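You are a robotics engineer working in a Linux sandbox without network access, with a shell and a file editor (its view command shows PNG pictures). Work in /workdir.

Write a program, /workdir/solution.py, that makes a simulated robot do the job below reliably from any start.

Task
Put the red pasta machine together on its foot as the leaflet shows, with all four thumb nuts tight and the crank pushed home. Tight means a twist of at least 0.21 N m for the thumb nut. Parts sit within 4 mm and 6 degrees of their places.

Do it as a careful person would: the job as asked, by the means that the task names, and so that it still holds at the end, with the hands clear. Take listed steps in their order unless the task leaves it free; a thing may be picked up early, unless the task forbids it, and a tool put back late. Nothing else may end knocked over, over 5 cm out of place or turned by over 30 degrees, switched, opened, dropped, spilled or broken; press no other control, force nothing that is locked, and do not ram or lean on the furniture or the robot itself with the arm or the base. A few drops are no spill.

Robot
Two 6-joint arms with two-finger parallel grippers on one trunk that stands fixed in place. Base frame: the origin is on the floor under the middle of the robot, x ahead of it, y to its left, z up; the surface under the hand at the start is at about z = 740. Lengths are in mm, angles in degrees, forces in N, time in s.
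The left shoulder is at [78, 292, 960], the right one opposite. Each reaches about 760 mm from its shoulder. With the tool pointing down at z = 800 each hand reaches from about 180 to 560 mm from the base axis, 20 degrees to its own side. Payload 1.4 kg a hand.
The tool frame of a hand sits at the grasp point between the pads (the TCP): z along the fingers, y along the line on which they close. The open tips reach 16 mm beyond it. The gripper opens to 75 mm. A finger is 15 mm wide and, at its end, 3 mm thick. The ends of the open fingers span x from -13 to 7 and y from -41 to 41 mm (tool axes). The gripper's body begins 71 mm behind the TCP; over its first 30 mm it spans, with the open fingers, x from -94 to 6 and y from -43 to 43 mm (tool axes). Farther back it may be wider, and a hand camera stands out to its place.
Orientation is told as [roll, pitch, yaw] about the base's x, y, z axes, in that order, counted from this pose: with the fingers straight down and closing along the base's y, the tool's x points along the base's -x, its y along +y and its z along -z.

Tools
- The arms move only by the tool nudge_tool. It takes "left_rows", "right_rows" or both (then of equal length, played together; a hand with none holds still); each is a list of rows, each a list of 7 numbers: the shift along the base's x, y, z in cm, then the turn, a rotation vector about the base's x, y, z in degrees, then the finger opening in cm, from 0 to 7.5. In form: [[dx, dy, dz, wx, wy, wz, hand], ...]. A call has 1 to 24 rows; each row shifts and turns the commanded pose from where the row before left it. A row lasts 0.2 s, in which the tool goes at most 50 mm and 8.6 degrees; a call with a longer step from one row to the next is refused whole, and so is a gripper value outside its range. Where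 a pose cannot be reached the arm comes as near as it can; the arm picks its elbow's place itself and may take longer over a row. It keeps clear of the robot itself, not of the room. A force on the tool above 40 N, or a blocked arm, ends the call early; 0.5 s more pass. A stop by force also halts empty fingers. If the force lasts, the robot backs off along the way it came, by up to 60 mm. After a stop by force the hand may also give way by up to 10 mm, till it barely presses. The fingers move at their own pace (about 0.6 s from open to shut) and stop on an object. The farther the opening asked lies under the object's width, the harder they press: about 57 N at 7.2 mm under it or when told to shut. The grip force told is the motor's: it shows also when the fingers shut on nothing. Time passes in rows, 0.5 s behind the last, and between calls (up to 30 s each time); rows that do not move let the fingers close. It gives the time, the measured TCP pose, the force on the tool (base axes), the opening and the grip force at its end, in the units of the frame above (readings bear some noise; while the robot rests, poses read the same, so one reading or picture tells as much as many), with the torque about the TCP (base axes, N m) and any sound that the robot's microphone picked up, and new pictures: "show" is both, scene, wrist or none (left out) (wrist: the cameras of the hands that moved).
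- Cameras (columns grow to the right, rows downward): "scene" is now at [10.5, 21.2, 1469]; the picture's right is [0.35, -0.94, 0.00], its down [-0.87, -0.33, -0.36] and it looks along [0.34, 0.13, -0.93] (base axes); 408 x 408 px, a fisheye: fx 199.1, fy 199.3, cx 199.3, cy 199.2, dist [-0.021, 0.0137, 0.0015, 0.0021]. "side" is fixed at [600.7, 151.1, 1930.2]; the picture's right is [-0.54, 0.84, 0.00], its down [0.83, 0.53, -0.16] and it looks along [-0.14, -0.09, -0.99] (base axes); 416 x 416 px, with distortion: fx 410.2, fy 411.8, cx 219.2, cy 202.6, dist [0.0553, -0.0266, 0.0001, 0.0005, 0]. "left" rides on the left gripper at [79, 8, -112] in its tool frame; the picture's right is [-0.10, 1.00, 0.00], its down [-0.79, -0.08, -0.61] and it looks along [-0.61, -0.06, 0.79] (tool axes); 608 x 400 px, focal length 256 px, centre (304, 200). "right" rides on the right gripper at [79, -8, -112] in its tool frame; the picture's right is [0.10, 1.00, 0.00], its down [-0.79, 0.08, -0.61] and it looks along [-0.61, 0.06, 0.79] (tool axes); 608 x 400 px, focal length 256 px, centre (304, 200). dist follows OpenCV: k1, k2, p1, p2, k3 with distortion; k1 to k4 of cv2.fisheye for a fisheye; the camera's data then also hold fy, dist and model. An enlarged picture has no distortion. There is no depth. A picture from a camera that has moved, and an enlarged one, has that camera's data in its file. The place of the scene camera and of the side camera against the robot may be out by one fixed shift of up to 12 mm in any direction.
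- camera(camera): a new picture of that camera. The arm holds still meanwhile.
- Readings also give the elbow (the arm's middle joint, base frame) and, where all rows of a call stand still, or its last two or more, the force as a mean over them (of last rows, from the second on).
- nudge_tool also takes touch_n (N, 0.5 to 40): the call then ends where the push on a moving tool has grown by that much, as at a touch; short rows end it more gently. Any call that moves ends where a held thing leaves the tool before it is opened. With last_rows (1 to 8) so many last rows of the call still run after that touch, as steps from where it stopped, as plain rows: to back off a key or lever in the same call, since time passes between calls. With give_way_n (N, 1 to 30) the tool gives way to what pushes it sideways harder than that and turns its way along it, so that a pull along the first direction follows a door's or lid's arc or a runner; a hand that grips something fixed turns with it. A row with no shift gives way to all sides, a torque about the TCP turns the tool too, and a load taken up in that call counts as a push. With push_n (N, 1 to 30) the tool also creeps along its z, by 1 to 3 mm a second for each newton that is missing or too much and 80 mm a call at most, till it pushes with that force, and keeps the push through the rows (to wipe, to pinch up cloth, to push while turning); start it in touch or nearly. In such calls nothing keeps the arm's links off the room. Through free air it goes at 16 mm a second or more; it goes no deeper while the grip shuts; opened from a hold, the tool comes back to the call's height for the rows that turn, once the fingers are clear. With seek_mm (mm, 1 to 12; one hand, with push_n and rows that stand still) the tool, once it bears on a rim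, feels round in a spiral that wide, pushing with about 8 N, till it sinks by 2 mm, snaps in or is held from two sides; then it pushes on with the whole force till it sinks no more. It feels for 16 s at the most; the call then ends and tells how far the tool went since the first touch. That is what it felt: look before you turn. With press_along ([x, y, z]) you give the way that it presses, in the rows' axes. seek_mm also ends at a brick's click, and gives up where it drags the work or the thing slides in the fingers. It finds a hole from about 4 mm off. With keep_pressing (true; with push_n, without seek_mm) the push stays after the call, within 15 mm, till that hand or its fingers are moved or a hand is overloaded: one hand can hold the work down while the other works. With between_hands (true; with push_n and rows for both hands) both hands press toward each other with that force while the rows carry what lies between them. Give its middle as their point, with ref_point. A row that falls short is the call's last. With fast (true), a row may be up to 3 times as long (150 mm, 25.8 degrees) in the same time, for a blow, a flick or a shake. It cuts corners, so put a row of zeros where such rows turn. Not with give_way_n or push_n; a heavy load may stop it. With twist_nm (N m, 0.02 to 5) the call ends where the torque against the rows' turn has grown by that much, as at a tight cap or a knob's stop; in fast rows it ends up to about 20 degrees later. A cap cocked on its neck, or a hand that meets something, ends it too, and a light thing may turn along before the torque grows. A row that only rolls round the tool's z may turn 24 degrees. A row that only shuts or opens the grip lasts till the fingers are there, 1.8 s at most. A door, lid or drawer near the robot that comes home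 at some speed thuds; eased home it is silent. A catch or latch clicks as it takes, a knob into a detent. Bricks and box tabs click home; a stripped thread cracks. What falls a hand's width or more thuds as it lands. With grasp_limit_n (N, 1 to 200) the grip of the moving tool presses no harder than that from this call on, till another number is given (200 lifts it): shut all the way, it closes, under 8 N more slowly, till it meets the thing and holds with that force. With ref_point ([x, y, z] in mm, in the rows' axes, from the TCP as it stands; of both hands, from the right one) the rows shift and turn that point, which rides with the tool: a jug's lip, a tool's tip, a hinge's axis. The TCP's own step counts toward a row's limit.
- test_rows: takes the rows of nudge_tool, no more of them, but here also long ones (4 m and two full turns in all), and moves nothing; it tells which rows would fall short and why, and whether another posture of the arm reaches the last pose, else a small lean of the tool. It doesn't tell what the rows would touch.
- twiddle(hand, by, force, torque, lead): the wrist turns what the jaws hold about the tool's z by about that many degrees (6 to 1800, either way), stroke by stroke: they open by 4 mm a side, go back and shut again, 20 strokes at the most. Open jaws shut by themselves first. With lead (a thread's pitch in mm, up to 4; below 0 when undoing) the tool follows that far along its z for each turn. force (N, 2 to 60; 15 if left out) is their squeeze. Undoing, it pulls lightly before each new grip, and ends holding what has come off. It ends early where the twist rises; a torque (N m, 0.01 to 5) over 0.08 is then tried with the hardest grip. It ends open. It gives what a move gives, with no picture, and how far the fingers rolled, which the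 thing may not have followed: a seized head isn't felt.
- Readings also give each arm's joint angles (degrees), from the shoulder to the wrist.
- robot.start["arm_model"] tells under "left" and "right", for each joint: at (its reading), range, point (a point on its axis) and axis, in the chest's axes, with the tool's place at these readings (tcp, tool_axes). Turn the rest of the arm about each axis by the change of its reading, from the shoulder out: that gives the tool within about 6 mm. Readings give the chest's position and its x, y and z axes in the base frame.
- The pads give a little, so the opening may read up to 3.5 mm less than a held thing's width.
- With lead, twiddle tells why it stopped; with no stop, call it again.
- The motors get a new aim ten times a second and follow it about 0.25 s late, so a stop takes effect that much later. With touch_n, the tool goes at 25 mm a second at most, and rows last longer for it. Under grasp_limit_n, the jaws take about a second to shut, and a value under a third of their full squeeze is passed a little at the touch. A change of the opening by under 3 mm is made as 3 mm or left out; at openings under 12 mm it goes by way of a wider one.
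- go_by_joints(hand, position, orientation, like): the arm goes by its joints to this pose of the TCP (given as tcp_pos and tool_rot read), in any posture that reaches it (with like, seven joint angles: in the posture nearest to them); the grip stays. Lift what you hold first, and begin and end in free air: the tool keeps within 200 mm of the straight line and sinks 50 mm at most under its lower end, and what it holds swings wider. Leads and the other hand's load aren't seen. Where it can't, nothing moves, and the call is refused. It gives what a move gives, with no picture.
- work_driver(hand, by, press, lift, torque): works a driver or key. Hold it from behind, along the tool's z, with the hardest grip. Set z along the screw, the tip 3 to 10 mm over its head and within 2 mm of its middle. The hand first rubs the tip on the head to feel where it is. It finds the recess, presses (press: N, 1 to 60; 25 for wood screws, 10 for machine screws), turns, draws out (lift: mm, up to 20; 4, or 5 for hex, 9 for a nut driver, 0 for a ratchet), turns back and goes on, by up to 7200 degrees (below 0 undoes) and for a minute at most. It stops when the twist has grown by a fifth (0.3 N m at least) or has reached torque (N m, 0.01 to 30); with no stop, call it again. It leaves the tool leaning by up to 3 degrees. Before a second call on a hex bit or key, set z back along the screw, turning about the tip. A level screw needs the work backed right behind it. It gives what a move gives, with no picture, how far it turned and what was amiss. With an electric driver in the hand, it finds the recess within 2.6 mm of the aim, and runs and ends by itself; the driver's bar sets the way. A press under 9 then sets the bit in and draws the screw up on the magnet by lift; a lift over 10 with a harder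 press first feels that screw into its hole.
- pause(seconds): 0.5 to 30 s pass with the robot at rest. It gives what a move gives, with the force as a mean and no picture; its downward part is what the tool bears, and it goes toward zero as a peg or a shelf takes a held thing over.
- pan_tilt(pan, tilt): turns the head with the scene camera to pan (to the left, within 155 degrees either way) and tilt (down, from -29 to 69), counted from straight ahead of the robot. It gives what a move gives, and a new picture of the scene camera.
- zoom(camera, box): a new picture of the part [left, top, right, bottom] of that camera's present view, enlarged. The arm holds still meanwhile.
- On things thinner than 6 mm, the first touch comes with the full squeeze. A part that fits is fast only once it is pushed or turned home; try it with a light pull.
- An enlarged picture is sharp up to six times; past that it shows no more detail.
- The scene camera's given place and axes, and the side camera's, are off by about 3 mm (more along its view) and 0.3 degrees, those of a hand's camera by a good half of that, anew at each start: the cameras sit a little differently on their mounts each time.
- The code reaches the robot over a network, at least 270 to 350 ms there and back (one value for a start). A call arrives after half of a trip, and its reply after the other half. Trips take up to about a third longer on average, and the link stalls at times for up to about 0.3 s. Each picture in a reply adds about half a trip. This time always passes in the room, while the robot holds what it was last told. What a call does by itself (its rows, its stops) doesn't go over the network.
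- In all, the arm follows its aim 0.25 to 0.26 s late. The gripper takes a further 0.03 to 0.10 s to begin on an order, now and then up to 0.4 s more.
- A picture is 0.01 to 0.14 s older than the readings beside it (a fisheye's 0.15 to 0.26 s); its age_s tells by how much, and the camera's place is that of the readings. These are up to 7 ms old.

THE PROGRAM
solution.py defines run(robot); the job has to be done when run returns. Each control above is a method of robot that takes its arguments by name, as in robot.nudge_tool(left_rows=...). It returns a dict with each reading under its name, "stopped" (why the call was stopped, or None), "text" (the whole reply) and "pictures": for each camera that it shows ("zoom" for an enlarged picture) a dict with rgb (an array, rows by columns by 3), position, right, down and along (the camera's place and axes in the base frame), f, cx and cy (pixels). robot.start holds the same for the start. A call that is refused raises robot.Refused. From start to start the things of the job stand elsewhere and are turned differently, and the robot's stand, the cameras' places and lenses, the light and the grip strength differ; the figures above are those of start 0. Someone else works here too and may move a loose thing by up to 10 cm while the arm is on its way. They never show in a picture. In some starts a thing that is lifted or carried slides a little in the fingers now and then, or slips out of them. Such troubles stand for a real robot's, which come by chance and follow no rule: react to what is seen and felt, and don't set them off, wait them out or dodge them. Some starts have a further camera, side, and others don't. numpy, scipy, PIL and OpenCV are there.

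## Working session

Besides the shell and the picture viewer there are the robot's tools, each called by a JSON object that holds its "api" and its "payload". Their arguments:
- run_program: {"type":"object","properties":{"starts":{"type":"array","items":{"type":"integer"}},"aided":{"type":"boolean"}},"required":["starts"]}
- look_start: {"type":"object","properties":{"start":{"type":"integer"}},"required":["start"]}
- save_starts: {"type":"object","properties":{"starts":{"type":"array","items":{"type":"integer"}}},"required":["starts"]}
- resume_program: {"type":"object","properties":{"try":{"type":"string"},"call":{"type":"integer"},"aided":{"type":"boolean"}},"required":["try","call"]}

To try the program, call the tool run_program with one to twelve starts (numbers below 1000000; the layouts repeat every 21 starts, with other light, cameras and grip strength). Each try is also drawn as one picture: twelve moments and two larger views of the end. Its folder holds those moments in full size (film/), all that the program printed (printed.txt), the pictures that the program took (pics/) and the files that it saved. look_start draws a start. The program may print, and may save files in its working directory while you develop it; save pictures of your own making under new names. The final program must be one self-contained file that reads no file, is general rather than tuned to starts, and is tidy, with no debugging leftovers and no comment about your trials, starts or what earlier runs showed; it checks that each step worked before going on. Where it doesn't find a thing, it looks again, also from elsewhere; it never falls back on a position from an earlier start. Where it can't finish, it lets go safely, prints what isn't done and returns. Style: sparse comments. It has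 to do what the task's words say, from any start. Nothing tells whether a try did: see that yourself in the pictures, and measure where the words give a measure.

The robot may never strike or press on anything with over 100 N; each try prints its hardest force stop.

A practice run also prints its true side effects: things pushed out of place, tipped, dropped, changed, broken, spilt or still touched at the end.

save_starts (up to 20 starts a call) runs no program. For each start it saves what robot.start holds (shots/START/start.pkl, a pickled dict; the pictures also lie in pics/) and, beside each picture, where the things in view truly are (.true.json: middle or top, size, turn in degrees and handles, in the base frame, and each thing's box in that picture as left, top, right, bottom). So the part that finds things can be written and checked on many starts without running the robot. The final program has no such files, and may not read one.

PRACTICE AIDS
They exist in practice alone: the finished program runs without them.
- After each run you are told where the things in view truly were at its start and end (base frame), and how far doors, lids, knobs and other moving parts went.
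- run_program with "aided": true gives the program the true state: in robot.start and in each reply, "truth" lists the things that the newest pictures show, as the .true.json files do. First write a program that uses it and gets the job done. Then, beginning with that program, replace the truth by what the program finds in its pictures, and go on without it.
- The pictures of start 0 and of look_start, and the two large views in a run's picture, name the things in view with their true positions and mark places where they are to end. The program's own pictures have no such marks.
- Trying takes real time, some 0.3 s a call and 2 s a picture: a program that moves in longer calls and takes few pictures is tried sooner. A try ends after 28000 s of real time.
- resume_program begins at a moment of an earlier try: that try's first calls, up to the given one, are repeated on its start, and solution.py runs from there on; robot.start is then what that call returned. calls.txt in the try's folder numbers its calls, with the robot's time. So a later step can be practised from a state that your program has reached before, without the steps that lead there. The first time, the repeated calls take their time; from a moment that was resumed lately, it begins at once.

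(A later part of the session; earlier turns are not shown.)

```bash
cd /workdir; cat src/i_hands.py
```

```text
# ---------------------------------------------------------------- handling

WEIGHTS = {'dial frame': 3.0, 'crank frame': 3.0, 'chute': 1.0, 'scraper': 0.1, 'bearing': 0.2, 'roller': 1.2,
           'yoke': 0.5, 'nut': 0.1, 'hopper': 0.5, 'crank': 0.5}
# The hand's camera sees these along their length, so the head's has to help.
END_ON = ('scraper', 'roller')
NUT_OPENING, NUT_PITCH, TWIST, PUSH, DRAG_FORCE = 46.0, 1.0, 0.3, 32.0, 4.5


class Hands:
    """Fetches parts, carries them and sets them down or in."""

    def __init__(self, arms, bench, eyes, planner):
        self.arms, self.bench, self.eyes, self.planner = arms, bench, eyes, planner
        self.gauged = set()

    def travel(self, arm, goal, opening=None):
        if slack(goal) < 0:
            raise Trouble('out of reach')
        for other in self.arms:
            if other is not arm and not other.parked:
                arm.parked = True
                self.travel(other, PARK)
        if arm.calls > 12 and not arm.held:
            arm.reset_command()
        opening = arm.opening if opening is None else opening
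        path = [arm.q]
        for corner in self.planner.route(arm, goal, opening):
            path += arm.sweep(path[-1], corner, 30 if arm.held else 42)
            path[-1:] = [(path[-2] + 3 * corner) / 4, corner]
        arm.follow(path[1:], opening)
        arm.parked = goal is PARK or goal is ALOFT
        arm.pulse_leads = {way: lead / 2 for way, lead in arm.pulse_leads.items()}
        log('  travel', arm.name, len(path), 'rows; miss', arm.q - goal, arm.tool()[:3, 3] - arm.tool(goal)[:3, 3], 'bias', arm.bias)  # DEBUG

    def gauge(self, arm):
        """Learns an arm's errors from pictures of its fingers and of the foot."""
        if arm in self.gauged:
            return
        s, middle = arm.side, self.bench.foot.place[:3, 3]
        for k, (at, lean, yaw) in enumerate((((-115, 120, 192), 10, 10), ((-85, 90, 182), 25, -70), ((-65, 60, 192), 30, 60))):
            tool = pose(rz(-35 * s) @ ry(-lean) @ rz(yaw * s) @ DOWN, middle + np.array(at) * (1, s, 1))
            self.travel(arm, arm.joints(tool), 75)
            if k == 0:
                self.eyes.gauge_fingers(arm, self.eyes.look(arm, apply(arm.tool(), [(0, -42, 16), (0, 42, 16), (0, 0, -30)]), 8))
            self.eyes.anchor(arm, self.eyes.look(arm))
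        self.gauged.add(arm)

    def pick(self, thing, move):
        """Pinches a part as planned and lifts it."""
        arm, opening = move.arm, np.clip(move.span + 2 * move.gap, 12, 75)
        self.gauge(arm)
        tool = thing.place @ move.tool
        self.travel(arm, arm.joints(shifted(tool, HOVER * way_out(tool))), opening)
        kind, was = thing.kind, thing.place
        if not self.eyes.spot(arm, thing, 5):
            raise Lost(thing)
        if thing.kind != kind or norm(offset(thing.place, was)[3:]) > 25:
            raise Trouble(f'the {kind} is not as it seemed')
        tool = thing.place @ move.tool
        arm.follow(arm.line(shifted(tool, 14 * way_out(tool)), 10))
        self.eyes.spot(arm, thing, 2)
        tool = thing.place @ move.tool
        grazing = (apply(tool, LOWEST)[:, 2] - self.bench.floor(apply(tool, LOWEST))).min() < 3
        for height, tolerance in ((14, (4, 0.4 * move.gap, 5, 3, 4, 3)), (2 * grazing, (1.8, 0.4 * move.gap, 1.5, 3, 4, 3))):
            goal = shifted(tool, height * way_out(tool))
            if height < 14:
                arm.follow(arm.line(goal, 8), free=not grazing)
            arm.trim(goal, apply(goal, PINCH), np.kron(np.eye(2), goal[:3, :3].T) / np.c_[list(tolerance)], 2)
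            log('   at', height, 'miss in tool', np.kron(np.eye(2), goal[:3, :3].T) @ offset(arm.tool(), goal))  # DEBUG
        if grazing:
            arm.press(arm.line(shifted(tool, -1.5 * UP))[-1:] * 2, [np.zeros(6)] * 2, PINCH)
            log('   grazed at', offset(arm.tool(), tool))  # DEBUG
        arm.grip(0)
        log('   width', arm.width, 'of', move.width)  # DEBUG
        if not max(move.width - 5, 1) < arm.width < move.span + 3:
            thing.failures.append((arm, move.tool))
            self.let_go(arm, opening)
            raise Lost(thing) if len(thing.failures) > 3 - 2 * thing.unproven else Trouble(f'missed the {thing.kind}')
        grip = inv(thing.place) @ arm.tool()
        slid = move.tool[:3, 1] @ (apply(move.tool, PINCH) - apply(grip, PINCH)) * move.tool[:3, 1]
        share = np.clip((arm.width - move.width) / (move.span - move.width + 1e-6), 0, 1)
        across = unit(share * move.tool[:3, 1] + (1 - share) * move.grip[:3, 1])
        squared = angle(grip[:3, 1], across) * unit(np.cross(grip[:3, 1], across))
        arm.held, arm.in_hand = thing, inv(nudged(grip, np.r_[slid, squared], apply(grip, PINCH)))
        arm.weight, thing.unproven = WEIGHTS[thing.kind], False
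        arm.follow(arm.line(shifted(arm.tool(), HOVER * way_out(arm.tool())), 12))
        view = self.eyes.look(arm, apply(thing.place, thing.shape.corners), 12 + norm(squared) / 2)
        if not self.eyes.gauge_load(arm, view, 1.5 + norm(squared) / 25):
            raise Trouble(f'the {thing.kind} is not seen in the hand')

    def drag(self, thing, arm, tool, shift):
        """Slides a part over the table under the shut fingers."""
        touch = apply(inv(thing.place) @ tool, PINCH)
        self.gauge(arm)
        self.travel(arm, arm.joints(shifted(tool, 38 * UP)), 24)
        was, first = thing.place, tool
        for doubt in (5, 2):
            if doubt == 2:
                arm.follow(arm.line(shifted(tool, 18 * UP), 8))
            if not self.eyes.spot(arm, thing, doubt) and doubt == 5:
                raise Lost(thing)
            moved = apply(thing.place, touch) - apply(first, PINCH)
            if norm(moved) > 25 or angle(thing.place[2, :3], was[2, :3]) > 20:
                raise Trouble(f'the {thing.kind} is not as it seemed')
            tool = shifted(first, thing.middle() - apply(was, thing.shape.middle) if thing.kind == 'nut' else moved)
        above = shifted(tool, 6 * UP)
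        arm.follow(arm.line(above, 8), 0)
        arm.trim(above, apply(above, PINCH), np.diag([0.5, 0.5, 0.3, 0.1, 0.1, 0.1]), 2)
        log('   above', offset(arm.tool(), above), 'lean', lean(tool), arm.q)  # DEBUG
        shares = np.r_[np.zeros(5), np.linspace(0, 1, int(norm(shift) / 6) + 2)]
        path = arm.joints(np.array([shifted(tool, share * shift - 2 * UP) for share in shares]))
        if slack(path).min() < -1:
            raise Trouble('out of reach')
        ramp = np.minimum(np.arange(len(path)) / 4, 1)
        wrenches = DRAG_FORCE * (np.outer(ramp, np.r_[-UP, 0, 0, 0]) + np.outer(shares > 0, np.r_[0.4 * unit(shift), 0, 0, 0]))
        arm.press(path, wrenches, (0, 0, 16))
        log('   dragged', offset(arm.tool(), tool), 'of', shift, arm.force)  # DEBUG
        thing.place, thing.upset = shifted(thing.place, (arm.tool()[:3, 3] - tool[:3, 3]) * (1, 1, 0)), True
        arm.follow(arm.line(shifted(arm.tool(), 15 * UP), 8), free=False)
        arm.follow(arm.line(shifted(arm.tool(), 15 * UP), 8), 40)
        if not self.eyes.spot(arm, thing, 8, False):
            self.bench.things.remove(thing)

    def let_go(self, arm, opening, height=HOVER):
        """Opens the hand and draws it back."""
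        arm.held, arm.weight = None, 0.0
        arm.grip(opening)
        tool = arm.tool()
        paths = [arm.joints(np.array([shifted(tool, far * way) for far in np.linspace(0, height, 6)[1:]]))
                 for way in (way_out(tool), unit(way_out(tool) - tool[:3, 2]), -tool[:3, 2])]
        paths = [path for path in paths if slack(path).min() > min(2, slack(arm.q) - 0.5)]
        arm.follow(paths[0] if paths else arm.sweep(arm.q, arm.q - (0, height / 8, 0, 0, 0, 0), 10))

    def release_opening(self, arm):
        """How wide the fingers have room to open."""
        for gap in (9, 6, 4):
            width = np.clip(arm.width + 2 * gap + 2, 12, 75)
            tips = finger_centres(arm.tool()[None], np.array([width]))
            if self.planner.clearance(tips, np.tile(FINGER_BALLS[:, 3], 2), [arm.held], 3, False)[0] > 1:
                break
        return width

    def holding(self, arm, place):
        return place @ inv(arm.in_hand)

    def set_down(self, arm, target):
        thing = arm.held
        self.travel(arm, arm.joints(self.holding(arm, shifted(target.place, target.entry * UP))))
        self.eyes.gauge_load(arm, self.eyes.look(arm, apply(thing.place, thing.shape.corners), 12))
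        self.stir(arm, target, -5, 0.5, np.zeros(7))
        for _ in range(3):
            depth = self.depth(arm, target)
            if depth > -2.5:
                break
            self.stir(arm, target, depth - 7, 0.5, np.zeros(3))
        log('   set down at', offset(thing.place, target.place))  # DEBUG
        if self.depth(arm, target) > 15:
            raise Trouble(f'the {thing.kind} does not reach the table')
        self.let_go(arm, self.release_opening(arm))
        thing.place = self.bench.rested(thing.shape, levelled(thing), thing.middle())
        thing.moves += 1

    def put_back(self, arm):
        """Draws the part in the hand out of wherever it is, and sets it down on a free spot."""
        thing = arm.held
        if self.planner.clearance(apply(thing.place, thing.shape.at)[None], 0, [thing], table=False)[0] < 4:
            top = self.bench.foot.place[2, 3] + STUD_TOP + 15 - apply(thing.place, thing.shape.corners)[:, 2].min()
            arm.follow(arm.line(shifted(arm.tool(), np.clip(top, 10, 125) * UP), 8), free=False)
        usual = [nearest_rest(thing), RESTS[thing.kind][0]]
        hanging = [ry(-lean) @ DOWN @ arm.in_hand[:3, :3] for lean in (0, 25)]
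        for rests, count, leeway in ((usual, 140, 1), (usual, 2000, 3), (hanging, 2000, 3), (hanging, 2000, 12)):
            spot = self.planner.best_target(arm, self.planner.spots(thing, rests, count), leeway)
            if spot:
                thing.upset = rests is hanging
                return self.set_down(arm, spot)
        raise Trouble(f'there is no place to set the {thing.kind} down')

    def watch(self, arm, target, margin):
        """Sets the arm's error and the part's place in the hand right, by a picture of the part and its seat."""
        thing = arm.held
        gate = shifted(target.gate(), -4 * target.way)
        view = self.eyes.look(arm, np.vstack([apply(p, thing.shape.corners) for p in (thing.place, gate)]), margin)
        head = self.eyes.anchor(arm, view) and thing.kind in END_ON and self.eyes.glance(thing.middle())
        if not self.eyes.gauge_load(arm, view, 1.0, head):
            raise Trouble(f'the {thing.kind} is not seen in the hand')

    def aim(self, arm, target, gate):
        """Lines the part up so that the shoulder alone can take it to the gate."""
        weights = np.diag(1 / np.array(GATES[arm.held.kind][1]))
        for look in range(3):
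            self.watch(arm, target, 22)
            for pulses in range(3):
                step, miss = arm.correction(self.holding(arm, gate), gate[:3, 3], weights, later=[1])
                step[1] = 0 if 0.2 < step[1] < 1.3 else step[1] - 0.6
                log('    aim', offset(arm.held.place, gate), 'miss %.1f' % miss)  # DEBUG
                if miss < 1 + 0.2 * look and not step[1] or not step.any():
                    break
                arm.pulse(step)
            if pulses < 2:
                break
        if arm.held.kind in ROUND:
            target.adopt(arm.held.place, ROUND[arm.held.kind])

    def depth(self, arm, target):
        """How far the part still is from its target."""
        return (arm.held.place[:3, 3] - target.place[:3, 3]) @ target.way

    def stir(self, arm, target, depth, push, sways, oval=(1, 1), plumb=False):
        """Presses the part toward a depth, while a sideways force of the given sizes goes round an oval."""
        now = self.depth(arm, target)
        line = shifted(arm.held.place, -now * target.way) if plumb else target.place
        places = [shifted(line, d * target.way) for d in np.linspace(now, depth, len(sways) + 1)[1:]]
        if sways[-1] > 1.5:
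            places = places[-1:] * len(places)
        first = self.bench.foot.place[:3, 0]
        axes, phases = np.array([first, np.cross(target.way, first)]), np.arange(len(sways)) * np.pi / 4
        forces = np.c_[np.cos(phases), np.sin(phases)] * oval * np.c_[sways] @ axes - push * target.way
        self.force_through(arm, places, np.c_[forces, 0 * forces])

    def force_through(self, arm, places, wrenches):
        path = arm.joints(self.holding(arm, np.array(places)))
        if slack(path).min() < -1:
            raise Trouble('out of reach')
        arm.press(path, wrenches, arm.in_hand[:3, 3])

    def sink(self, arm, target):
        """Lowers the part to its target, feeling round wherever it sticks; tells whether it has got there."""
        narrows, ovals = map(np.array, zip(*GATES[arm.held.kind][0].items()))
        narrows = narrows - norm(target.place[:3, 3] - target.seat[:3, 3])
        stuck = 0
        while stuck < 3:
            depth = self.depth(arm, target)
            if depth < 1.2 or stuck and depth < min(4, narrows[narrows > 0].min() - 2):
                return True
            if stuck:
                stop, oval = depth - 3.5, ovals[np.argmin(np.abs(narrows - depth))]
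                self.stir(arm, target, stop, 1.8, np.linspace(0.4, 1.6, 22) + 0.8 * stuck, oval)
            else:
                stop = max(*(narrows[narrows < depth + 2] - 4), depth - 28, -2.5)
                plumb = depth > narrows.max() and target.way[2] > 0.9
                self.stir(arm, target, stop, 2.2, np.full(int((depth - stop) / 5) + 7, 1 - 0.5 * plumb), plumb=plumb)
            log('   sink', stuck, 'at', offset(arm.held.place, target.place), 'stop %.1f' % stop, arm.force)  # DEBUG
            stuck = 0 if self.depth(arm, target) < stop + 1.8 else stuck + 1
        return False

    def approaches(self, arm, target):
        """The lead-ins that the arm has reach and room for, best first."""
        gate, rated = target.gate(), []
        for first, stages in lead_ins(arm.held.kind):
            tools = self.holding(arm, gate @ np.array([first] + [stage[0] for stage in stages]))
            q, cost = self.planner.strain(arm, tools, 10 * UP, 25, 1)
            if np.isfinite(cost).all():
                room = self.planner.arm_clearance(arm, q, [arm.width], [arm.held], 4).min()
                outward = gate[:3, :3] @ stages[0][1][:3] @ unit((gate[:3, 3] - self.bench.foot.place[:3, 3]) * X)
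                rated.append((cost.max() - 2 * room - 3 * outward * (arm.held.kind == 'bearing'), first, stages))
        return [(first, stages) for _, first, stages in sorted(rated, key=lambda r: r[0])[:2]] or [(np.eye(4), [])]

    def lead_in(self, arm, gate, first, stages):
        down = np.r_[-1.5 * UP, 0, 0, 0]
        places, wrenches = [gate @ shifted(first, -z * UP) for z in (-1, 1, 2.5, 2.5)], [down] * 4
        for place, wrench, rows in stages:
            start, before, step = places[-1], wrenches[-1], offset(gate @ place, places[-1])
            wrench = down + np.kron(np.eye(2), gate[:3, :3]) @ wrench
            for share in np.linspace(0, 1, rows + 1)[1:]:
                places.append(nudged(start, share * step))
                wrenches.append(before + share * (wrench - before))
        self.force_through(arm, places, wrenches)
        log('   led in to', offset(arm.held.place, gate))  # DEBUG

    def insert(self, arm, target):
        """Takes the part in the hand through its gate and down to its seat."""
        kind, ways = arm.held.kind, self.approaches(arm, target)
        self.travel(arm, arm.joints(self.holding(arm, shifted(target.gate() @ ways[0][0], 14 * target.way))))
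        self.watch(arm, target, 200)
        if kind == 'nut':
            return self.start_nut(arm, target)
        along, swing = target.place[:3, 1], arm.jacobian(target.place[:3, 3])[:3, 1]
        aside = np.clip(12 * (swing @ along) / swing[2], -2, 2) * (kind == 'roller')
        for attempt in range(5):
            first, stages = ways[attempt // 2 % len(ways)]
            arm.follow(arm.line(self.holding(arm, shifted(target.gate() @ first, 5 * target.way + aside * along)), 6), free=not attempt)
            self.aim(arm, target, shifted(target.gate() @ first, aside * along))
            if stages:
                self.lead_in(arm, target.gate(), first, stages)
            if self.sink(arm, target) and kind == 'chute':
                self.stir(arm, target, target.seat[2, 3] - target.place[2, 3] - 2, 1.8, np.linspace(0.8, 3, 20), (1, 0.3))
            self.watch(arm, target, 22)
            off = offset(arm.held.place, target.place)[:3]
            log('   ended at', offset(arm.held.place, target.place), 'aside', aside)  # DEBUG
            if self.depth(arm, target) < 2.5 and norm(np.cross(off, target.way)) < 4 and angle(arm.held.place[:3, 1], along) < 4:
                return
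            aside = np.clip(aside - 0.6 * off @ along, -3, 3) * (kind in END_ON)
        raise Trouble(f'the {kind} does not go in')

    def peck(self, arm, target):
        """Lowers the nut onto its stud; tells whether the tip has entered."""
        goal, touches = 4.5, 0
        while touches < 2 and goal > -12 and self.depth(arm, target) > 8:
            arm.dip(self.depth(arm, target) - goal, arm.in_hand[:3, 3], 0.6)
            log('   dipped to', offset(arm.held.place, target.place), arm.force)  # DEBUG
            touching = self.depth(arm, target) < 11
            goal, touches = goal - (2.5 if touching else 5), touches + touching
        self.watch(arm, target, 22)
        log('   nut at', offset(arm.held.place, target.place))  # DEBUG
        return self.depth(arm, target) < 8.6 and norm(offset(arm.held.place, target.place)[:2]) < 2.2

    def start_nut(self, arm, target):
        """Sets the nut on its stud and gives it a first turn.

        It is aimed a little short, so that it slides over the tip as the wrist gives."""
        give = arm.give(target.gate()[:3, 3])
        arm.follow(arm.line(self.holding(arm, shifted(target.gate(), 10 * UP)), 6))
        target.place = self.eyes.gauge_stud(arm, target.place)
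        for short, across in ((0.3, 0), (-0.4, 0), (1.1, 0), (0.2, 0), (-1.2, 0), (0.3, 1), (0.3, -1), (2, 0), (-2, 0)):
            self.aim(arm, target, shifted(target.gate(), across * np.cross(UP, give) - short * give))
            if self.peck(arm, target):
                break
            for _ in range(4):
                if self.depth(arm, target) < 12:
                    arm.pulse(arm.sinking(self.depth(arm, target) - 15, arm.in_hand[:3, 3]))
        else:
            raise Trouble('the nut does not go on')
        start = shifted(target.place, (self.depth(arm, target) - 2) * UP)
        places = np.array([start @ pose(rz(-a)) for a in range(8, 180, 8)])
        q, cost = self.planner.strain(arm, self.holding(arm, places), 20 * UP, 36, 6)
        free = np.isfinite(cost)
        free[free] = self.planner.arm_clearance(arm, q[free], [arm.width + 14], [arm.held], 6) > -1
        count = int(np.cumprod(free).sum())
        log('   first stroke', count * 8)  # DEBUG
        if count:
            self.force_through(arm, places[:count], [np.r_[-1.8 * UP, 0, 0, 0]] * count)

    def regrip(self, arm, nut, tool):
        """Finds a nut on its stud from between the open fingers, and centres them on it at a pose told in its frame."""
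        self.eyes.gauge_nut(arm, nut)
        goal = nut.place @ tool
        arm.trim(goal, apply(goal, PINCH), np.kron(np.eye(2), goal[:3, :3].T) / np.c_[[2, 3, 2, 4, 5, 20]], 2)

    def tighten(self, arm, path):
        """A slow stroke with a firm grip; tells after how many degrees the twist has stopped it."""
        arm.grip(0, 30)
        if abs(arm.width - 26.5) > 3.5:
            raise Trouble('missed the nut')
        fine, start = [q for a, b in zip(path, path[1:]) for q in np.linspace(a, b, 3)[1:]], arm.tool()
        aims = [arm.rest_aim(q) + way * arm.band(q) for q, way in zip(fine, arm.leads(fine, arm.LEAST_STEP))]
        stopped = arm.send(aims + aims[-1:], twist_nm=TWIST)
        log('   tighten', stopped, 'turned', offset(arm.tool(), start), arm.torque, arm.force)  # DEBUG
        return norm(offset(arm.tool(), start)[3:]) if stopped else np.inf

    def screw_down(self, nut, seat):
        """Runs a nut down its stud with a light grip that slips at the end, then tightens it with a firm one."""
        nut.place = shifted(seat, (nut.place[2, 3] - seat[2, 3]) * UP)
        arm, tools = self.planner.stroke(nut)
        log('== screw', arm.name, 'lean', lean(tools[0]), 'range', 6 * (len(tools) - 1))  # DEBUG
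        self.gauge(arm)
        self.travel(arm, arm.joints(shifted(tools[0], 24 * way_out(tools[0]))), NUT_OPENING)
        tools, lead, turns = inv(nut.place) @ tools, np.zeros(6), (len(tools) - 1) / 60
        every, spare, stops = 3 + (len(tools) > 28), 2.6, 0
        self.eyes.gauge_nut(arm, nut)
        arm.follow(arm.line(nut.place @ tools[0], 8))
        try:
            for count in range(int(16 / turns)):
                if count % 3 == 0 or spare < 0:
                    self.regrip(arm, nut, tools[0])
                height, path = nut.place[2, 3] - seat[2, 3], arm.joints(nut.place @ tools)
                log('   height %.2f spare %.1f' % (height, spare))  # DEBUG
                legs, stopped = [(path[::-every][-2::-1], 0)], False
                if spare < 0:
                    turned = self.tighten(arm, path)
                    stopped, stops, legs = turned < np.inf, stops + (turned < 25), []
                    if height < 2 and (turned < 12 or stops > 1):
                        return
                elif height < 1:
                    stopped, legs = arm.stride(legs, grasp_limit_n=12, twist_nm=0.15), []
                    log('   light', stopped, arm.width, arm.torque, offset(arm.tool(), nut.place @ tools[0])[5])  # DEBUG
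                    spare = -1 if stopped else spare - turns
                last = np.argmin(norm(path - arm.q, axis=1)) if stopped else len(path) - 1
                arm.stride(legs + [(path[:max(last, 1):every][::-1], NUT_OPENING)], lead, grasp_limit_n=12)
                lead = np.clip(lead + 0.6 * (path[0] - arm.q), -2, 2)
                nut.place = shifted(nut.place, -min(NUT_PITCH * turns, max(height, 0)) * UP)
            raise Trouble('the nut does not get tight')
        finally:
            self.let_go(arm, NUT_OPENING, 30)

    def swing_down(self, arm, seat):
        """Lets the crank down along its arc, the handle turning in a light grip."""
        start, tool = offset(inv(seat) @ arm.held.place, np.eye(4))[4], arm.tool()
        handles = np.array([apply(seat @ pose(ry(a)), HANDLE) for a in np.linspace(start, 0, 19)])
        q, cost = self.planner.strain(arm, raised(np.array([tool] * 19), handles - handles[0] + 1.5 * seat[:3, 1]), 20 * UP, 30, 2)
        free = np.isfinite(cost)
        free[free] = self.planner.arm_clearance(arm, q[free], [arm.width + 10], [arm.held], 6) > -1
        count = int(np.cumprod(free).sum())
        log('   swing down from', start, 'steps', count)  # DEBUG
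        if count > 1:
            arm.grip(0, 3)
            arm.follow(q[1:count], free=False)

    def push_home(self, crank, seat):
        """Takes the crank by its hub, turns it to hang straight down and presses it in."""
        way, crank.place = seat[:3, 1], seat
        arm, grip = self.planner.pushing_grip(crank, seat)
        log('== push', arm.name, (seat @ grip)[:3, 2], arm.joints(seat @ grip))  # DEBUG
        self.gauge(arm)
        tool = shifted(seat @ grip, -8 * way)
        self.travel(arm, arm.joints(shifted(tool, 35 * way_out(tool))), 42)
        try:
            off = self.eyes.gauge_crank(arm, crank, seat)
            tool = seat @ pose(ry(off[4]), (0, min(off[1], 0), 0)) @ grip
            for height in (14, 0):
                goal = shifted(tool, height * way_out(tool))
                arm.follow(arm.line(goal, 8))
                self.eyes.anchor(arm, self.eyes.look(arm, apply(seat, crank.shape.corners), 40))
                arm.trim(goal, apply(goal, PINCH), np.kron(np.eye(2), goal[:3, :3].T) / np.c_[[1.5, 3, 1.5, 3, 4, 3]], 2)
            arm.grip(0)
            log('   width', arm.width)  # DEBUG
            if abs(arm.width - 19) > 3:
                crank.failures.append((arm, grip))
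                raise Trouble('missed the crank')
            goal = nudged(arm.tool(), np.r_[(0.5 - off[1]) * way, -off[4] * way], seat[:3, 3])
            for _ in range(2):
                arm.follow(arm.line(goal, 3), free=False)
            ramp = PUSH * np.r_[np.linspace(0, 1, 11), np.ones(5), np.linspace(1, 0, 8)]
            arm.press([arm.joints(goal)] * len(ramp), np.outer(ramp, np.r_[way, 0, 0, 0]), apply(inv(goal), seat[:3, 3]))
            log('   pushed', offset(arm.tool(), goal), arm.force)  # DEBUG
            self.crank_tests(arm, crank, seat)  # DEBUG
        finally:
            self.let_go(arm, 42, 35)
        off = self.eyes.gauge_crank(arm, crank, seat)
        if off[1] < -3.8 or abs(off[4]) > 3.5:
            raise Trouble('the crank is not home')


class Lost(Trouble):
    """A part is not where it was."""

    def __init__(self, thing):
        super().__init__(f'the {thing.kind} is gone')
        self.thing = thing
```

```bash
cd /workdir; cat src/h_eyes.py; cat dev.py
```

```text
# ---------------------------------------------------------------- looking

class Eyes:
    """Takes pictures and reads from them where the arms, the machine and the parts are."""

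    def __init__(self, robot, bench, arms):
        self.robot, self.bench, self.arms = robot, bench, arms
        self.whole, self.head_shift = None, np.eye(4)

    def overview(self):
        """The whole table through the head camera, enlarged piece by piece."""
        whole = self.whole = self.robot.pan_tilt(pan=0, tilt=55)['pictures']['scene']
        pixels = to_pixels(whole, [(x, y, TABLE_Z) for x in (215, 500, 870) for y in (-700, 0, 700)])
        low, high, tile = pixels.min(0), pixels.max(0), whole['rgb'].shape[1] / 5
        xs, ys = (np.linspace(a, b - tile, int(np.ceil((b - a) / (0.9 * tile) - 0.1))) for a, b in zip(low, high))
        tiles = [self.robot.zoom(camera='scene', box=[*map(float, (x, y, x + tile, y + tile))])['pictures']['zoom']
                 for x in xs for y in ys]
        return View(stitched(whole, tiles), picture_place(whole))

    def survey(self):
        view = self.overview()
        told = view.place
        self.bench.survey(view)
        self.head_shift = view.place @ inv(told)

    def look(self, arm, points=None, margin=12.0):
        """A picture from a hand's camera, enlarged to the points if there are any."""
        size = arm.lens.size
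        low, high = np.zeros(2), size
        if points is not None:
            arm.lens.place = arm.camera()
            pixels, margin = arm.lens.pixels(points), margin * arm.lens.scale(points.mean(0))
            low, high = (pixels.min(0) - margin).clip(0, size), (pixels.max(0) + margin).clip(0, size)
        span = size * np.clip(((high - low) / size).max(), 0.2, 1)
        low = ((low + high - span) / 2).clip(0, size - span)
        picture = self.robot.zoom(camera=arm.name, box=[*map(float, low), *map(float, low + span)])['pictures']['zoom']
        return View(picture, arm.camera())

    def machine(self):
        return [self.bench.foot.body()] + [t.body() for t in self.bench.things if t.fitted]

    def loose(self, arm):
        return [t.body() for t in self.bench.things if not t.fitted] + arm.gripper()

    def anchor(self, arm, view):
        """Sets the arm's error right by the machine in a picture; tells whether that worked."""
        bodies, screens, start = self.machine(), self.loose(arm), np.eye(4)
        shape, place = bodies[0]
        centre = apply(place, shape.middle)
        doubt = 4 * arm.doubt(centre) + spread(EYE, 1, 1, 1, 0.3, 0.3, 0.3)
        off = np.sqrt(np.trace(doubt[:3, :3])) / 2
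        if off > 6:
            view.classify().hide(arm.gripper())
            start = view.locate(shape, place, 4 * off, (-24, -12, 0, 12, 24), (-8, -4, 0, 4, 8)) @ inv(place)
            screens = arm.gripper()
        first = int(np.clip(2.5 * off * view.scale(centre), 7, 16))
        fit = view.fit(bodies, doubt, screens, start, (first,) * (1 + (off > 6)) + (first * 2 // 3, 5, 4))
        if fit.quality < 0.72:
            others = [view.fit(bodies, doubt, screens, shifted(fit.motion, s * step), (14, 9, 5, 4))
                      for step in (view.place[:3, :3] * (4, 4, 7)).T for s in BOTH]
            fit = max([fit] + others, key=lambda f: f.quality + 0.04 * (f is fit))
        self.note(view, 'anchor', fit, bodies, screens)  # DEBUG
        if fit.quality < 0.4 or fit.count < 150:
            return False
        arm.learn(lambda error: arm.camera(error=error), inv(fit.motion) @ view.place, centre, fit.information)
        view.place = inv(fit.motion) @ view.place
        return True

    def glance(self, point):
        """The machine round a point through the head camera, whose place is set right by it."""
        at, half = to_pixels(self.whole, apply(inv(self.head_shift), point)), self.whole['rgb'].shape[1] / 12
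        picture = self.robot.zoom(camera='scene', box=[*map(float, at - half), *map(float, at + half)])['pictures']['zoom']
        view = View(picture, self.head_shift @ picture_place(picture))
        view.balls = np.array([(*apply(links[int(k)], centre), radius) for links in (arm.links() for arm in self.arms)
                               for k, *centre, radius in ARM_BALLS])
        screens = self.loose(self.arms[0]) + self.arms[1].gripper()
        fit = view.fit(self.machine(), spread(EYE, 2, 2, 2, 0.3, 0.3, 0.3), screens, reaches=(7, 5, 4))
        self.note(view, 'glance', fit, self.machine(), screens)  # DEBUG
        if fit.quality > 0.4 and fit.count > 200:
            self.head_shift, view.place = inv(fit.motion) @ self.head_shift, inv(fit.motion) @ view.place
        return view

    def gauge_fingers(self, arm, view):
        """Learns how the camera sits on the hand from the fingers in its picture."""
        place_of = lambda error: nudged(arm.mount, error[9:15])
        view.place, fingers = place_of(arm.error), arm.gripper(np.eye(4))[:2]
        fit = view.fit(fingers, spread(EYE, 2.5, 2.5, 2.5, 0.25, 0.25, 0.25), reaches=(16, 12, 8, 5, 4))
        self.note(view, 'fingers', fit, fingers, [])  # DEBUG
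        if fit.quality > 0.3:
            arm.learn(place_of, inv(fit.motion) @ view.place, fit.centre, fit.information, (0.6, 0.5))

    def level(self, arm, view, thing, fit):
        """A part that lies flat on the table tells how high and how upright the camera is."""
        flat = self.bench.rested(thing.shape, levelled(thing), thing.middle())
        off = offset(flat, thing.place)
        if norm(off[3:]) < 4 and abs(off[2]) < 14 and not self.bench.near_rack(thing.shape, thing.place):
            planar = fit.information[:, [0, 1, 5]]
            information = fit.information - planar @ np.linalg.solve(planar[[0, 1, 5]] + 1e-4 * EYE, planar.T)
            seen = flat @ inv(thing.place) @ view.place
            arm.learn(lambda error: arm.camera(error=error), seen, thing.middle(), information, (1.2, 0.8))
            thing.place, view.place = arm.camera() @ inv(view.place) @ thing.place, arm.camera()

    def spot(self, arm, thing, doubt, trusting=True):
        """Finds a loose part afresh within some mm of where it was; tells whether it is there.

        A part that is hidden from here can only be taken on trust."""
        bench = self.bench
        if bench.in_machine(thing):
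            return self.fix(arm, thing)
        view = self.look(arm, apply(thing.place, thing.shape.corners), 12 + 2 * doubt)
        screens = bench.bodies([thing]) + arm.gripper()
        if not view.shows(thing.body(), screens):
            self.anchor(arm, self.look(arm))
            return trusting
        bench.prepare(view, screens)
        seen = bench.refind(view, thing, screens, doubt)
        if doubt > 3 and (thing.upset or not seen.good or seen.quality < 0.62):
            others = [s for rest in RESTS[thing.kind] for s in bench.search(
                view, thing.kind, bench.turns(thing.kind, rest), view.pixels(thing.middle()), 30, screens, 3)]
            log('     others', [(round(s.score), round(s.outline), s.good, s.place[2, :3]) for s in [seen] + others])  # DEBUG
            seen = max([seen] + others, key=lambda s: s.good * (s.score + 6 * s.outline) * (1.15 if s is seen else 1))
        self.note_sighting(view, thing, [seen], screens)  # DEBUG
        if seen.good:
            thing.place, thing.upset = seen.place, False
            if doubt > 3:
                self.level(arm, view, thing, seen.fit)
                if thing.kind in FRAMES:
                    bench.tell_frames_apart(view, [thing], arm.gripper())
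        return seen.good

    def weigh(self, views, thing, start, covariance, screens, first=10):
        """Fits a part from a start in one or two pictures: how much speaks for the outcome, the fit and the place."""
        fit = views[0].fit([(thing.shape, start)], covariance, screens, np.eye(4), (first, first * 2 // 3, 5, 4), *views[1:])
        place, rating = fit.motion @ start, 6 * (fit.quality - 0.4) * fit.count / views[0].scale(fit.centre)
        if MAIN_MATERIAL[thing.kind] in (RED, BRASS, BLUE):
            rating += sum(view.classify().colour_fit((thing.shape, place), screens) for view in views) * min(1, 20 / thing.shape.radius) ** 0.5
        return rating, fit, place

    def gauge_load(self, arm, view, slip=1.0, head=None):
        """Measures how the part sits in the hand; tells whether it was seen there."""
        thing, tool = arm.held, view.place @ inv(arm.camera()) @ arm.tool()
        screens, pinch, across = arm.gripper(tool) + self.bench.bodies([thing]), apply(tool, PINCH), tool[:3, 1]
        reach = lever(apply(tool @ arm.in_hand, thing.shape.middle) - pinch)
        doubt = reach @ spread(tool, 2.5 * slip, 1.2, 2.5 * slip, 1.5 * slip, 4 * slip, 1.5 * slip) @ reach.T
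        views, first = [view] + [head] * bool(head), int(np.clip(3 * slip * view.scale(pinch), 6, 18))
        rating, fit, place = self.weigh(views, thing, tool @ arm.in_hand, doubt, screens, first)
        for again in range(2):
            if fit.quality > 0.66 and (again or not head):
                break
            down = unit(np.cross(across, place[:3, np.argmax((thing.shape.high - thing.shape.low) * (1 - np.abs(across @ place[:3, :3])))]))
            twists = [np.r_[s * a * np.cross(down, across) + b * down, 0, 0, 0] for s in BOTH
                      for a, b in ((4, 0), (8, 0), (14, 0), (20, 0), (0, 4 * s), (0, 8 * s), (6, 4), (6, -4)) if a < thing.shape.radius / 2]
            twists += [np.r_[0, 0, 0, s * a * across] for s in BOTH for a in (5, 10, 16, 24, 33, 45, 60)[:3 if fit.quality > 0.66 else 7]]
            other = max((self.weigh(views, thing, nudged(place, twist, pinch), doubt, screens, first) for twist in twists),
                        key=lambda o: o[0])
            if other[1].quality < 0.5 or other[0] < rating * (1.01 if head else 1.15):
                break
            rating, fit, place = other
        self.note(view, 'load', Fit(place @ inv(tool @ arm.in_hand), apply(tool @ arm.in_hand, thing.shape.middle), 0, fit.quality, fit.count), [(thing.shape, tool @ arm.in_hand)], screens)  # DEBUG
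        if head: overlay(head, 'headload', [([(thing.shape, place)], (255, 255, 0))], screens)  # DEBUG
        if fit.quality < 0.4:
            return False
        arm.in_hand = inv(arm.tool()) @ place
        arm.carry()
        return True

    def fix(self, arm, thing):
        """Finds a part in or on the machine near where it is thought to be, with two cameras; tells whether it is there."""
        view = self.look(arm, apply(thing.place, thing.shape.corners), 40)
        self.anchor(arm, view)
        views, screens = [view, self.glance(thing.middle())], self.bench.bodies([thing]) + arm.gripper()
        rating, fit, place = self.weigh(views, thing, thing.place, spread(EYE, 1.2, 1.2, 1.5, 1, 1, 1), screens)
        for size in (8, 5, 3):
            if fit.quality > 0.66:
                break
            turns = np.clip(size * 70 / thing.shape.radius * np.array([1, 2, 1]), 0, 35)
            starts = [nudged(place, RANDOM.normal(size=6) * np.r_[size, size, size, turns], apply(place, thing.shape.middle))
                      for _ in range(30)]
            doubt = spread(EYE, 5, 5, 5, 5, 8, 5)
            rough = sorted((self.weigh(views[1:], thing, start, doubt, screens, 12) for start in starts), key=lambda r: -r[0])
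            other = max((self.weigh(views, thing, r[2], doubt, screens, 16) for r in rough[:8]), key=lambda r: r[0])
            rating, fit, place = other if other[0] > rating + 0.25 * abs(rating) else (rating, fit, place)
        self.note(view, 'fix', Fit(place @ inv(thing.place), thing.middle(), 0, fit.quality, fit.count), [thing.body()], screens)  # DEBUG
        overlay(views[1], 'headfix', [([(thing.shape, place)], (255, 255, 0))], screens)  # DEBUG
        if fit.quality > 0.5:
            thing.place = place
        return fit.quality > 0.5

    def check_seat(self, arm, thing, seat):
        """Looks at a part that has been let go; tells whether it sits as it should."""
        thing.place, thing.fitted = seat, False
        if not self.fix(arm, thing):
            raise Lost(thing)
        if misfit(thing, seat) < 1:
            thing.place, thing.fitted = seat, True
        return thing.fitted

    def gauge_stud(self, arm, seat):
        """A nut's seat, set right by the tip of its stud, which has play in the yoke."""
        view = self.look(arm, apply(seat, SHAPES['nut'].corners), 32)
        self.anchor(arm, view)
        fit = view.fit([(SHAPES['stud'], seat)], spread(EYE, 0.8, 0.8, 0.12, 0.01, 0.01, 0.01),
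                       self.machine()[1:] + self.loose(arm), reaches=(12, 8, 5, 4))
        self.note(view, 'stud', fit, [(SHAPES['stud'], seat)], self.machine()[1:] + self.loose(arm))  # DEBUG
        return shifted(seat, fit.twist[:3] * (fit.quality > 0.6))

    def gauge_nut(self, arm, nut):
        """Measures how high a nut stands on its stud."""
        view = self.look(arm, apply(nut.place, nut.shape.corners), 28)
        self.anchor(arm, view)
        screens = self.bench.bodies([nut]) + arm.gripper()
        fits = [view.fit([nut.body()], spread(EYE, 0.6, 0.6, 2.5, 0.7, 0.7, 10), screens, shifted(np.eye(4), z * UP), (8, 5, 4))
                for z in (0, -1.5)]
        fit = max(fits, key=lambda f: f.quality)
        self.note(view, 'nut', fit, [nut.body()], screens)  # DEBUG
        if fit.quality < 0.33:
            raise Lost(nut)
        nut.place = shifted(nut.place, fit.twist[2] * UP)

    def gauge_crank(self, arm, crank, seat):
        """Measures how far the crank stands out and how it hangs."""
        view = self.look(arm, apply(seat, crank.shape.corners), 40)
        self.anchor(arm, view)
        views, screens = [view, self.glance(crank.middle())], self.bench.bodies([crank]) + arm.gripper()
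        starts = [seat @ pose(rx(3) @ ry(a), (0, -out, 0.8)) for a in range(-24, 25, 6) for out in (2.5, 6, 10)]
        doubt = spread(seat, 2, 2.5, 0.6, 1.5, 4, 1)
        _, fit, place = max((self.weigh(views, crank, start, doubt, screens) for start in starts), key=lambda r: r[0])
        self.note(view, 'crank', Fit(place @ inv(seat), crank.middle(), 0, fit.quality, fit.count), [(crank.shape, seat)], screens)  # DEBUG
        overlay(views[1], 'headcrank', [([(crank.shape, place)], (255, 255, 0))], screens)  # DEBUG
        if fit.quality < 0.5:
            raise Lost(crank)
        crank.place = place
        log('   crank', offset(inv(seat) @ crank.place, np.eye(4)), true_of('crank', crank.middle()))  # DEBUG
        return offset(inv(seat) @ crank.place, np.eye(4))

    def find_missing(self, view, screens, sway=0.0):
        for fallen in (False, True):
            if self.bench.missing():
                found = self.bench.discover(view, screens, sway, fallen)
                for thing in found:
                    thing.upset = thing.unproven = True
                log('   found', [(t.kind, t.middle(), t.place[2, :3]) for t in found], 'missing', self.bench.missing())  # DEBUG
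        overlay(view, 'review', [(self.bench.bodies(), (255, 255, 0))], screens)  # DEBUG

    def review(self, view):
        """Forgets the loose parts that a picture doesn't show where they were."""
        bench = self.bench
        for thing in [t for t in bench.things if not t.fitted]:
            others = bench.bodies([thing])
            if view.inside(view.pixels(thing.middle()), 20):
                bench.prepare(view, others)
                seen = bench.settle(view, thing.kind, thing.place, others, 3)
                if seen.shown > 0.5 and not seen.good:
                    log('   forgot', thing.kind, thing.middle(), seen.agreement, seen.quality)  # DEBUG
                    bench.things.remove(thing)

    def look_round(self, arm):
        """Looks for the missing parts through a hand's camera, enlarging its picture piece by piece."""
        self.anchor(arm, self.look(arm))
        for corner in itertools.product((0, 0.275, 0.55), (0.1, 0.55)):
            box = np.r_[corner, np.add(corner, 0.45)] * np.tile(arm.lens.size, 2)
            view = View(self.robot.zoom(camera=arm.name, box=box.tolist())['pictures']['zoom'], arm.camera())
            self.find_missing(view, arm.gripper(), 4)

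    def look_over(self):
        view = self.overview()
        fit = view.fit(self.machine(), spread(EYE, 10, 10, 10, 0.4, 0.4, 0.4), reaches=(6, 4, 4),
                       start=inv(self.head_shift))
        view.place = inv(fit.motion) @ view.place
        self.review(view)
        self.find_missing(view, [])


# ---- development harness (not part of the final program)
import os, pickle, time, traceback, json
np.set_printoptions(precision=2, suppress=True, linewidth=220)
LOG = open('log.txt', 'w')
CLOCK = {'t': 0.0, 'n': 0, 'pic': 0}
def log(*a): print('%4d %5.0f' % (CLOCK['n'], CLOCK['t']), *a, file=LOG, flush=True)
def lean(T): return round(angle(T[:3, 2], -UP))
class Done(Exception): pass
class Counted:
    def __init__(self, robot): self._r, self.start, self.Refused = robot, robot.start, robot.Refused
    def __getattr__(self, name):
        def call(**k):
            cpu = time.process_time() - CLOCK.get('cpu', time.process_time()); CLOCK['sum'] = CLOCK.get('sum', 0) + cpu
            if cpu > 1.5: log('      cpu %.1f' % cpu)
            try: r = getattr(self._r, name)(**k)
            except self.Refused as e: log('REFUSED', name, e); raise
            finally: CLOCK['cpu'] = time.process_time()
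            if CLOCK['t'] - CLOCK.setdefault('t0', CLOCK['t']) > SETUP.get('secs', 1e9): raise Done()
            CLOCK['n'] += 1; CLOCK['t'] = r.get('time_s', CLOCK['t'])
            odd = [l for l in r['text'].split('\n') if l.split(':')[0] not in KEYS and 'joints allow' not in l and 'mean force' not in l and 'truth' not in l] if name != 'zoom' else []
            if r.get('stopped') or (odd and name not in ('pan_tilt',)): log('  TEXT', r.get('stopped'), odd)
            if r.get('truth'):
                CLOCK['truth'] = r['truth']['things'] if isinstance(r['truth'], dict) else r['truth']
                with open('truth.pk', 'ab') as f: pickle.dump((CLOCK['n'], CLOCK['truth']), f)
            return r
        return call
KEYS = {h + '_' + k for h in SIDES for k in ('tcp_pos', 'tool_rot', 'contact_force', 'wrist_torque', 'gripper_width', 'grip_force', 'joint angles', 'elbow')} | {'time_s', 'chest position', 'chest axes', 'head pan, tilt', ''}
def overlay(view, tag, sets, screens):
    os.makedirs('n', exist_ok=True); im = view.rgb[:, :, ::-1].copy()
    for bodies, col in sets:
        for p in view.edges(bodies, screens)[1]: cv2.circle(im, tuple((p * 8).astype(int)), 6, col, -1, cv2.LINE_AA, 3)
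    CLOCK['pic'] += 1; cv2.putText(im, '%d %s' % (CLOCK['n'], tag), (3, 14), 0, 0.5, (0, 255, 255), 1); cv2.imwrite('n/%04d_%s.jpg' % (CLOCK['n'], tag), im)
def dump(view, tag, **k):
    os.makedirs('n', exist_ok=True)
    save('n/%04d_%s.pk' % (CLOCK['n'], tag), dict(jpg=cv2.imencode('.png', view.rgb)[1] if False else None, f=view.f, centre=view.centre, place=view.place, **k))
def note(self, view, tag, fit, bodies, screens):
    log('    ', tag, fit.twist, 'q %.2f n %d' % (fit.quality, fit.count))
    overlay(view, tag, [([(s, fit.motion @ p) for s, p in bodies], (255, 255, 0))], screens)
    dump(view, tag, bodies=bodies, screens=screens, motion=fit.motion)
def note_sighting(self, view, thing, seen, screens):
    log('     spot', [(offset(s.place, thing.place), 'agree %.2f q %.2f shown %.2f' % (s.agreement, s.quality, s.shown)) for s in seen[:1]])
    overlay(view, 'spot', [([(thing.shape, s.place)], (255, 255, 0)) for s in seen[:1]] or [([thing.body()], (0, 0, 255))], screens)
    dump(view, 'spot', bodies=[thing.body()], screens=screens, motion=seen[0].place @ inv(thing.place) if seen else np.eye(4))
Eyes.note, Eyes.note_sighting = note, note_sighting
_send = Arm.send
def send(self, aims, *a, **k):
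    q0 = self.q
    try: return _send(self, aims, *a, **k)
    finally:
        import inspect; fr = inspect.currentframe().f_back
        with open('moves.pk', 'ab') as f: pickle.dump(dict(n=CLOCK['n'], side=self.side, q0=q0, aims=np.array(aims), q=self.q, by=fr.f_code.co_name, free=fr.f_locals.get('free'), held=self.held.kind if self.held else None, in_hand=self.in_hand, force=self.force, error=self.error, torque=getattr(self, 'torque', None)), f)
Arm.send = send
def named():
    d = {('shape', k): v for k, v in SHAPES.items()}; d.update({('finger', k): v for k, v in FINGERS.items()}); d['rail', 0] = RAIL
    d.update({('class', k): v for k, v in globals().items() if isinstance(v, type) and v.__module__ == Job.__module__}); return d
def save(path, what):
    ids = {id(v): k for k, v in named().items()}
    class P(pickle.Pickler):
        def persistent_id(s, o): return ('robot', 0) if isinstance(o, Counted) else ('none', 0) if isinstance(o, Sighting) else ('dict', 0) if isinstance(o, dict) and any(isinstance(v, Grasps) for v in o.values()) else ids.get(id(o))
    with open(path, 'wb') as f: P(f).dump(what)
def restore(path, robot=None):
    d = named(); d['robot', 0] = robot; d['none', 0] = None; d['dict', 0] = {}
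    class U(pickle.Unpickler):
        def persistent_load(s, k): return d[k]
    return U(open(path, 'rb')).load()
def checkpoint(self):
    save('ck_%04d.pk' % CLOCK['n'], self); log('CHECKPOINT', len(self.to_do)); print(CLOCK['n'], CLOCK['t'], file=open('cks.txt', 'a'))
    if len(self.to_do) <= SETUP.get('until', -1): raise Done()
Job.checkpoint = checkpoint
START = int(os.getcwd().split('start')[-1].split('_')[0])
def slots(*kinds): return [s for step in STEPS for s in step if s[0] in kinds]
SETUP = json.load(open('/workdir/setup.json')) if os.path.exists('/workdir/setup.json') else {}
def run(robot):
    robot = Counted(robot); t0 = time.time()
    try:
        if robot.start['time_s'] > 0:
            import glob
            found = [l.split() + [f] for f in sorted(glob.glob('/workdir/runs/*_start%d/cks.txt' % START)) for l in open(f)]
            n, t, f = min(found[::-1], key=lambda c: abs(float(c[1]) - robot.start['time_s']))
            CLOCK['n'] = int(n); CLOCK['t'] = robot.start['time_s']; log('from', f, n, t)
            job = restore(f.replace('cks.txt', 'ck_%04d.pk' % int(n)), robot); job.__dict__.setdefault('placed', None); job.__dict__.setdefault('unfound', []); job.bench.__dict__.setdefault('phantoms', []); [a.__dict__.setdefault('calls', 99) for a in job.arms]; job.troubles = 0
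            job.eyes.arms = job.arms
            if not hasattr(job.eyes, 'whole'): job.eyes.whole = robot.pan_tilt(pan=0, tilt=55)['pictures']['scene']
            for t in job.bench.things: t.__dict__.setdefault('upset', False); t.__dict__.setdefault('evidence', np.zeros((2, 2)))
            for a in job.arms: log('resumed', a.name, solve(a.side, a.read_tool(robot.start)) - a.q)
        else:
            job = Job(robot); job.begin()
        (globals()[SETUP['call_fn']] if SETUP.get('call_fn') else Job.work)(job)
        job.finish(); log('FINISHED')
    except Done: log('DONE')
    except Exception: log(traceback.format_exc()); print(traceback.format_exc().split('\n')[-2][:100])
    try: job.checkpoint()
    except Exception: pass
    print('left', len(job.to_do), 'calls', CLOCK['n'], 'sim', round(CLOCK['t']), 'real', round(time.time() - t0), 'cpu', round(CLOCK.get('sum', 0)))
def true_of(name, near):
    ts = [t for t in CLOCK.get('truth') or [] if name in t['name']] if isinstance(CLOCK.get('truth'), list) else []
    t = min(ts, key=lambda t: norm(np.array(t['centre']) - near), default=None)
    return t and {k: t[k] for k in ('centre', 'yaw', 'tilt') if k in t}
```

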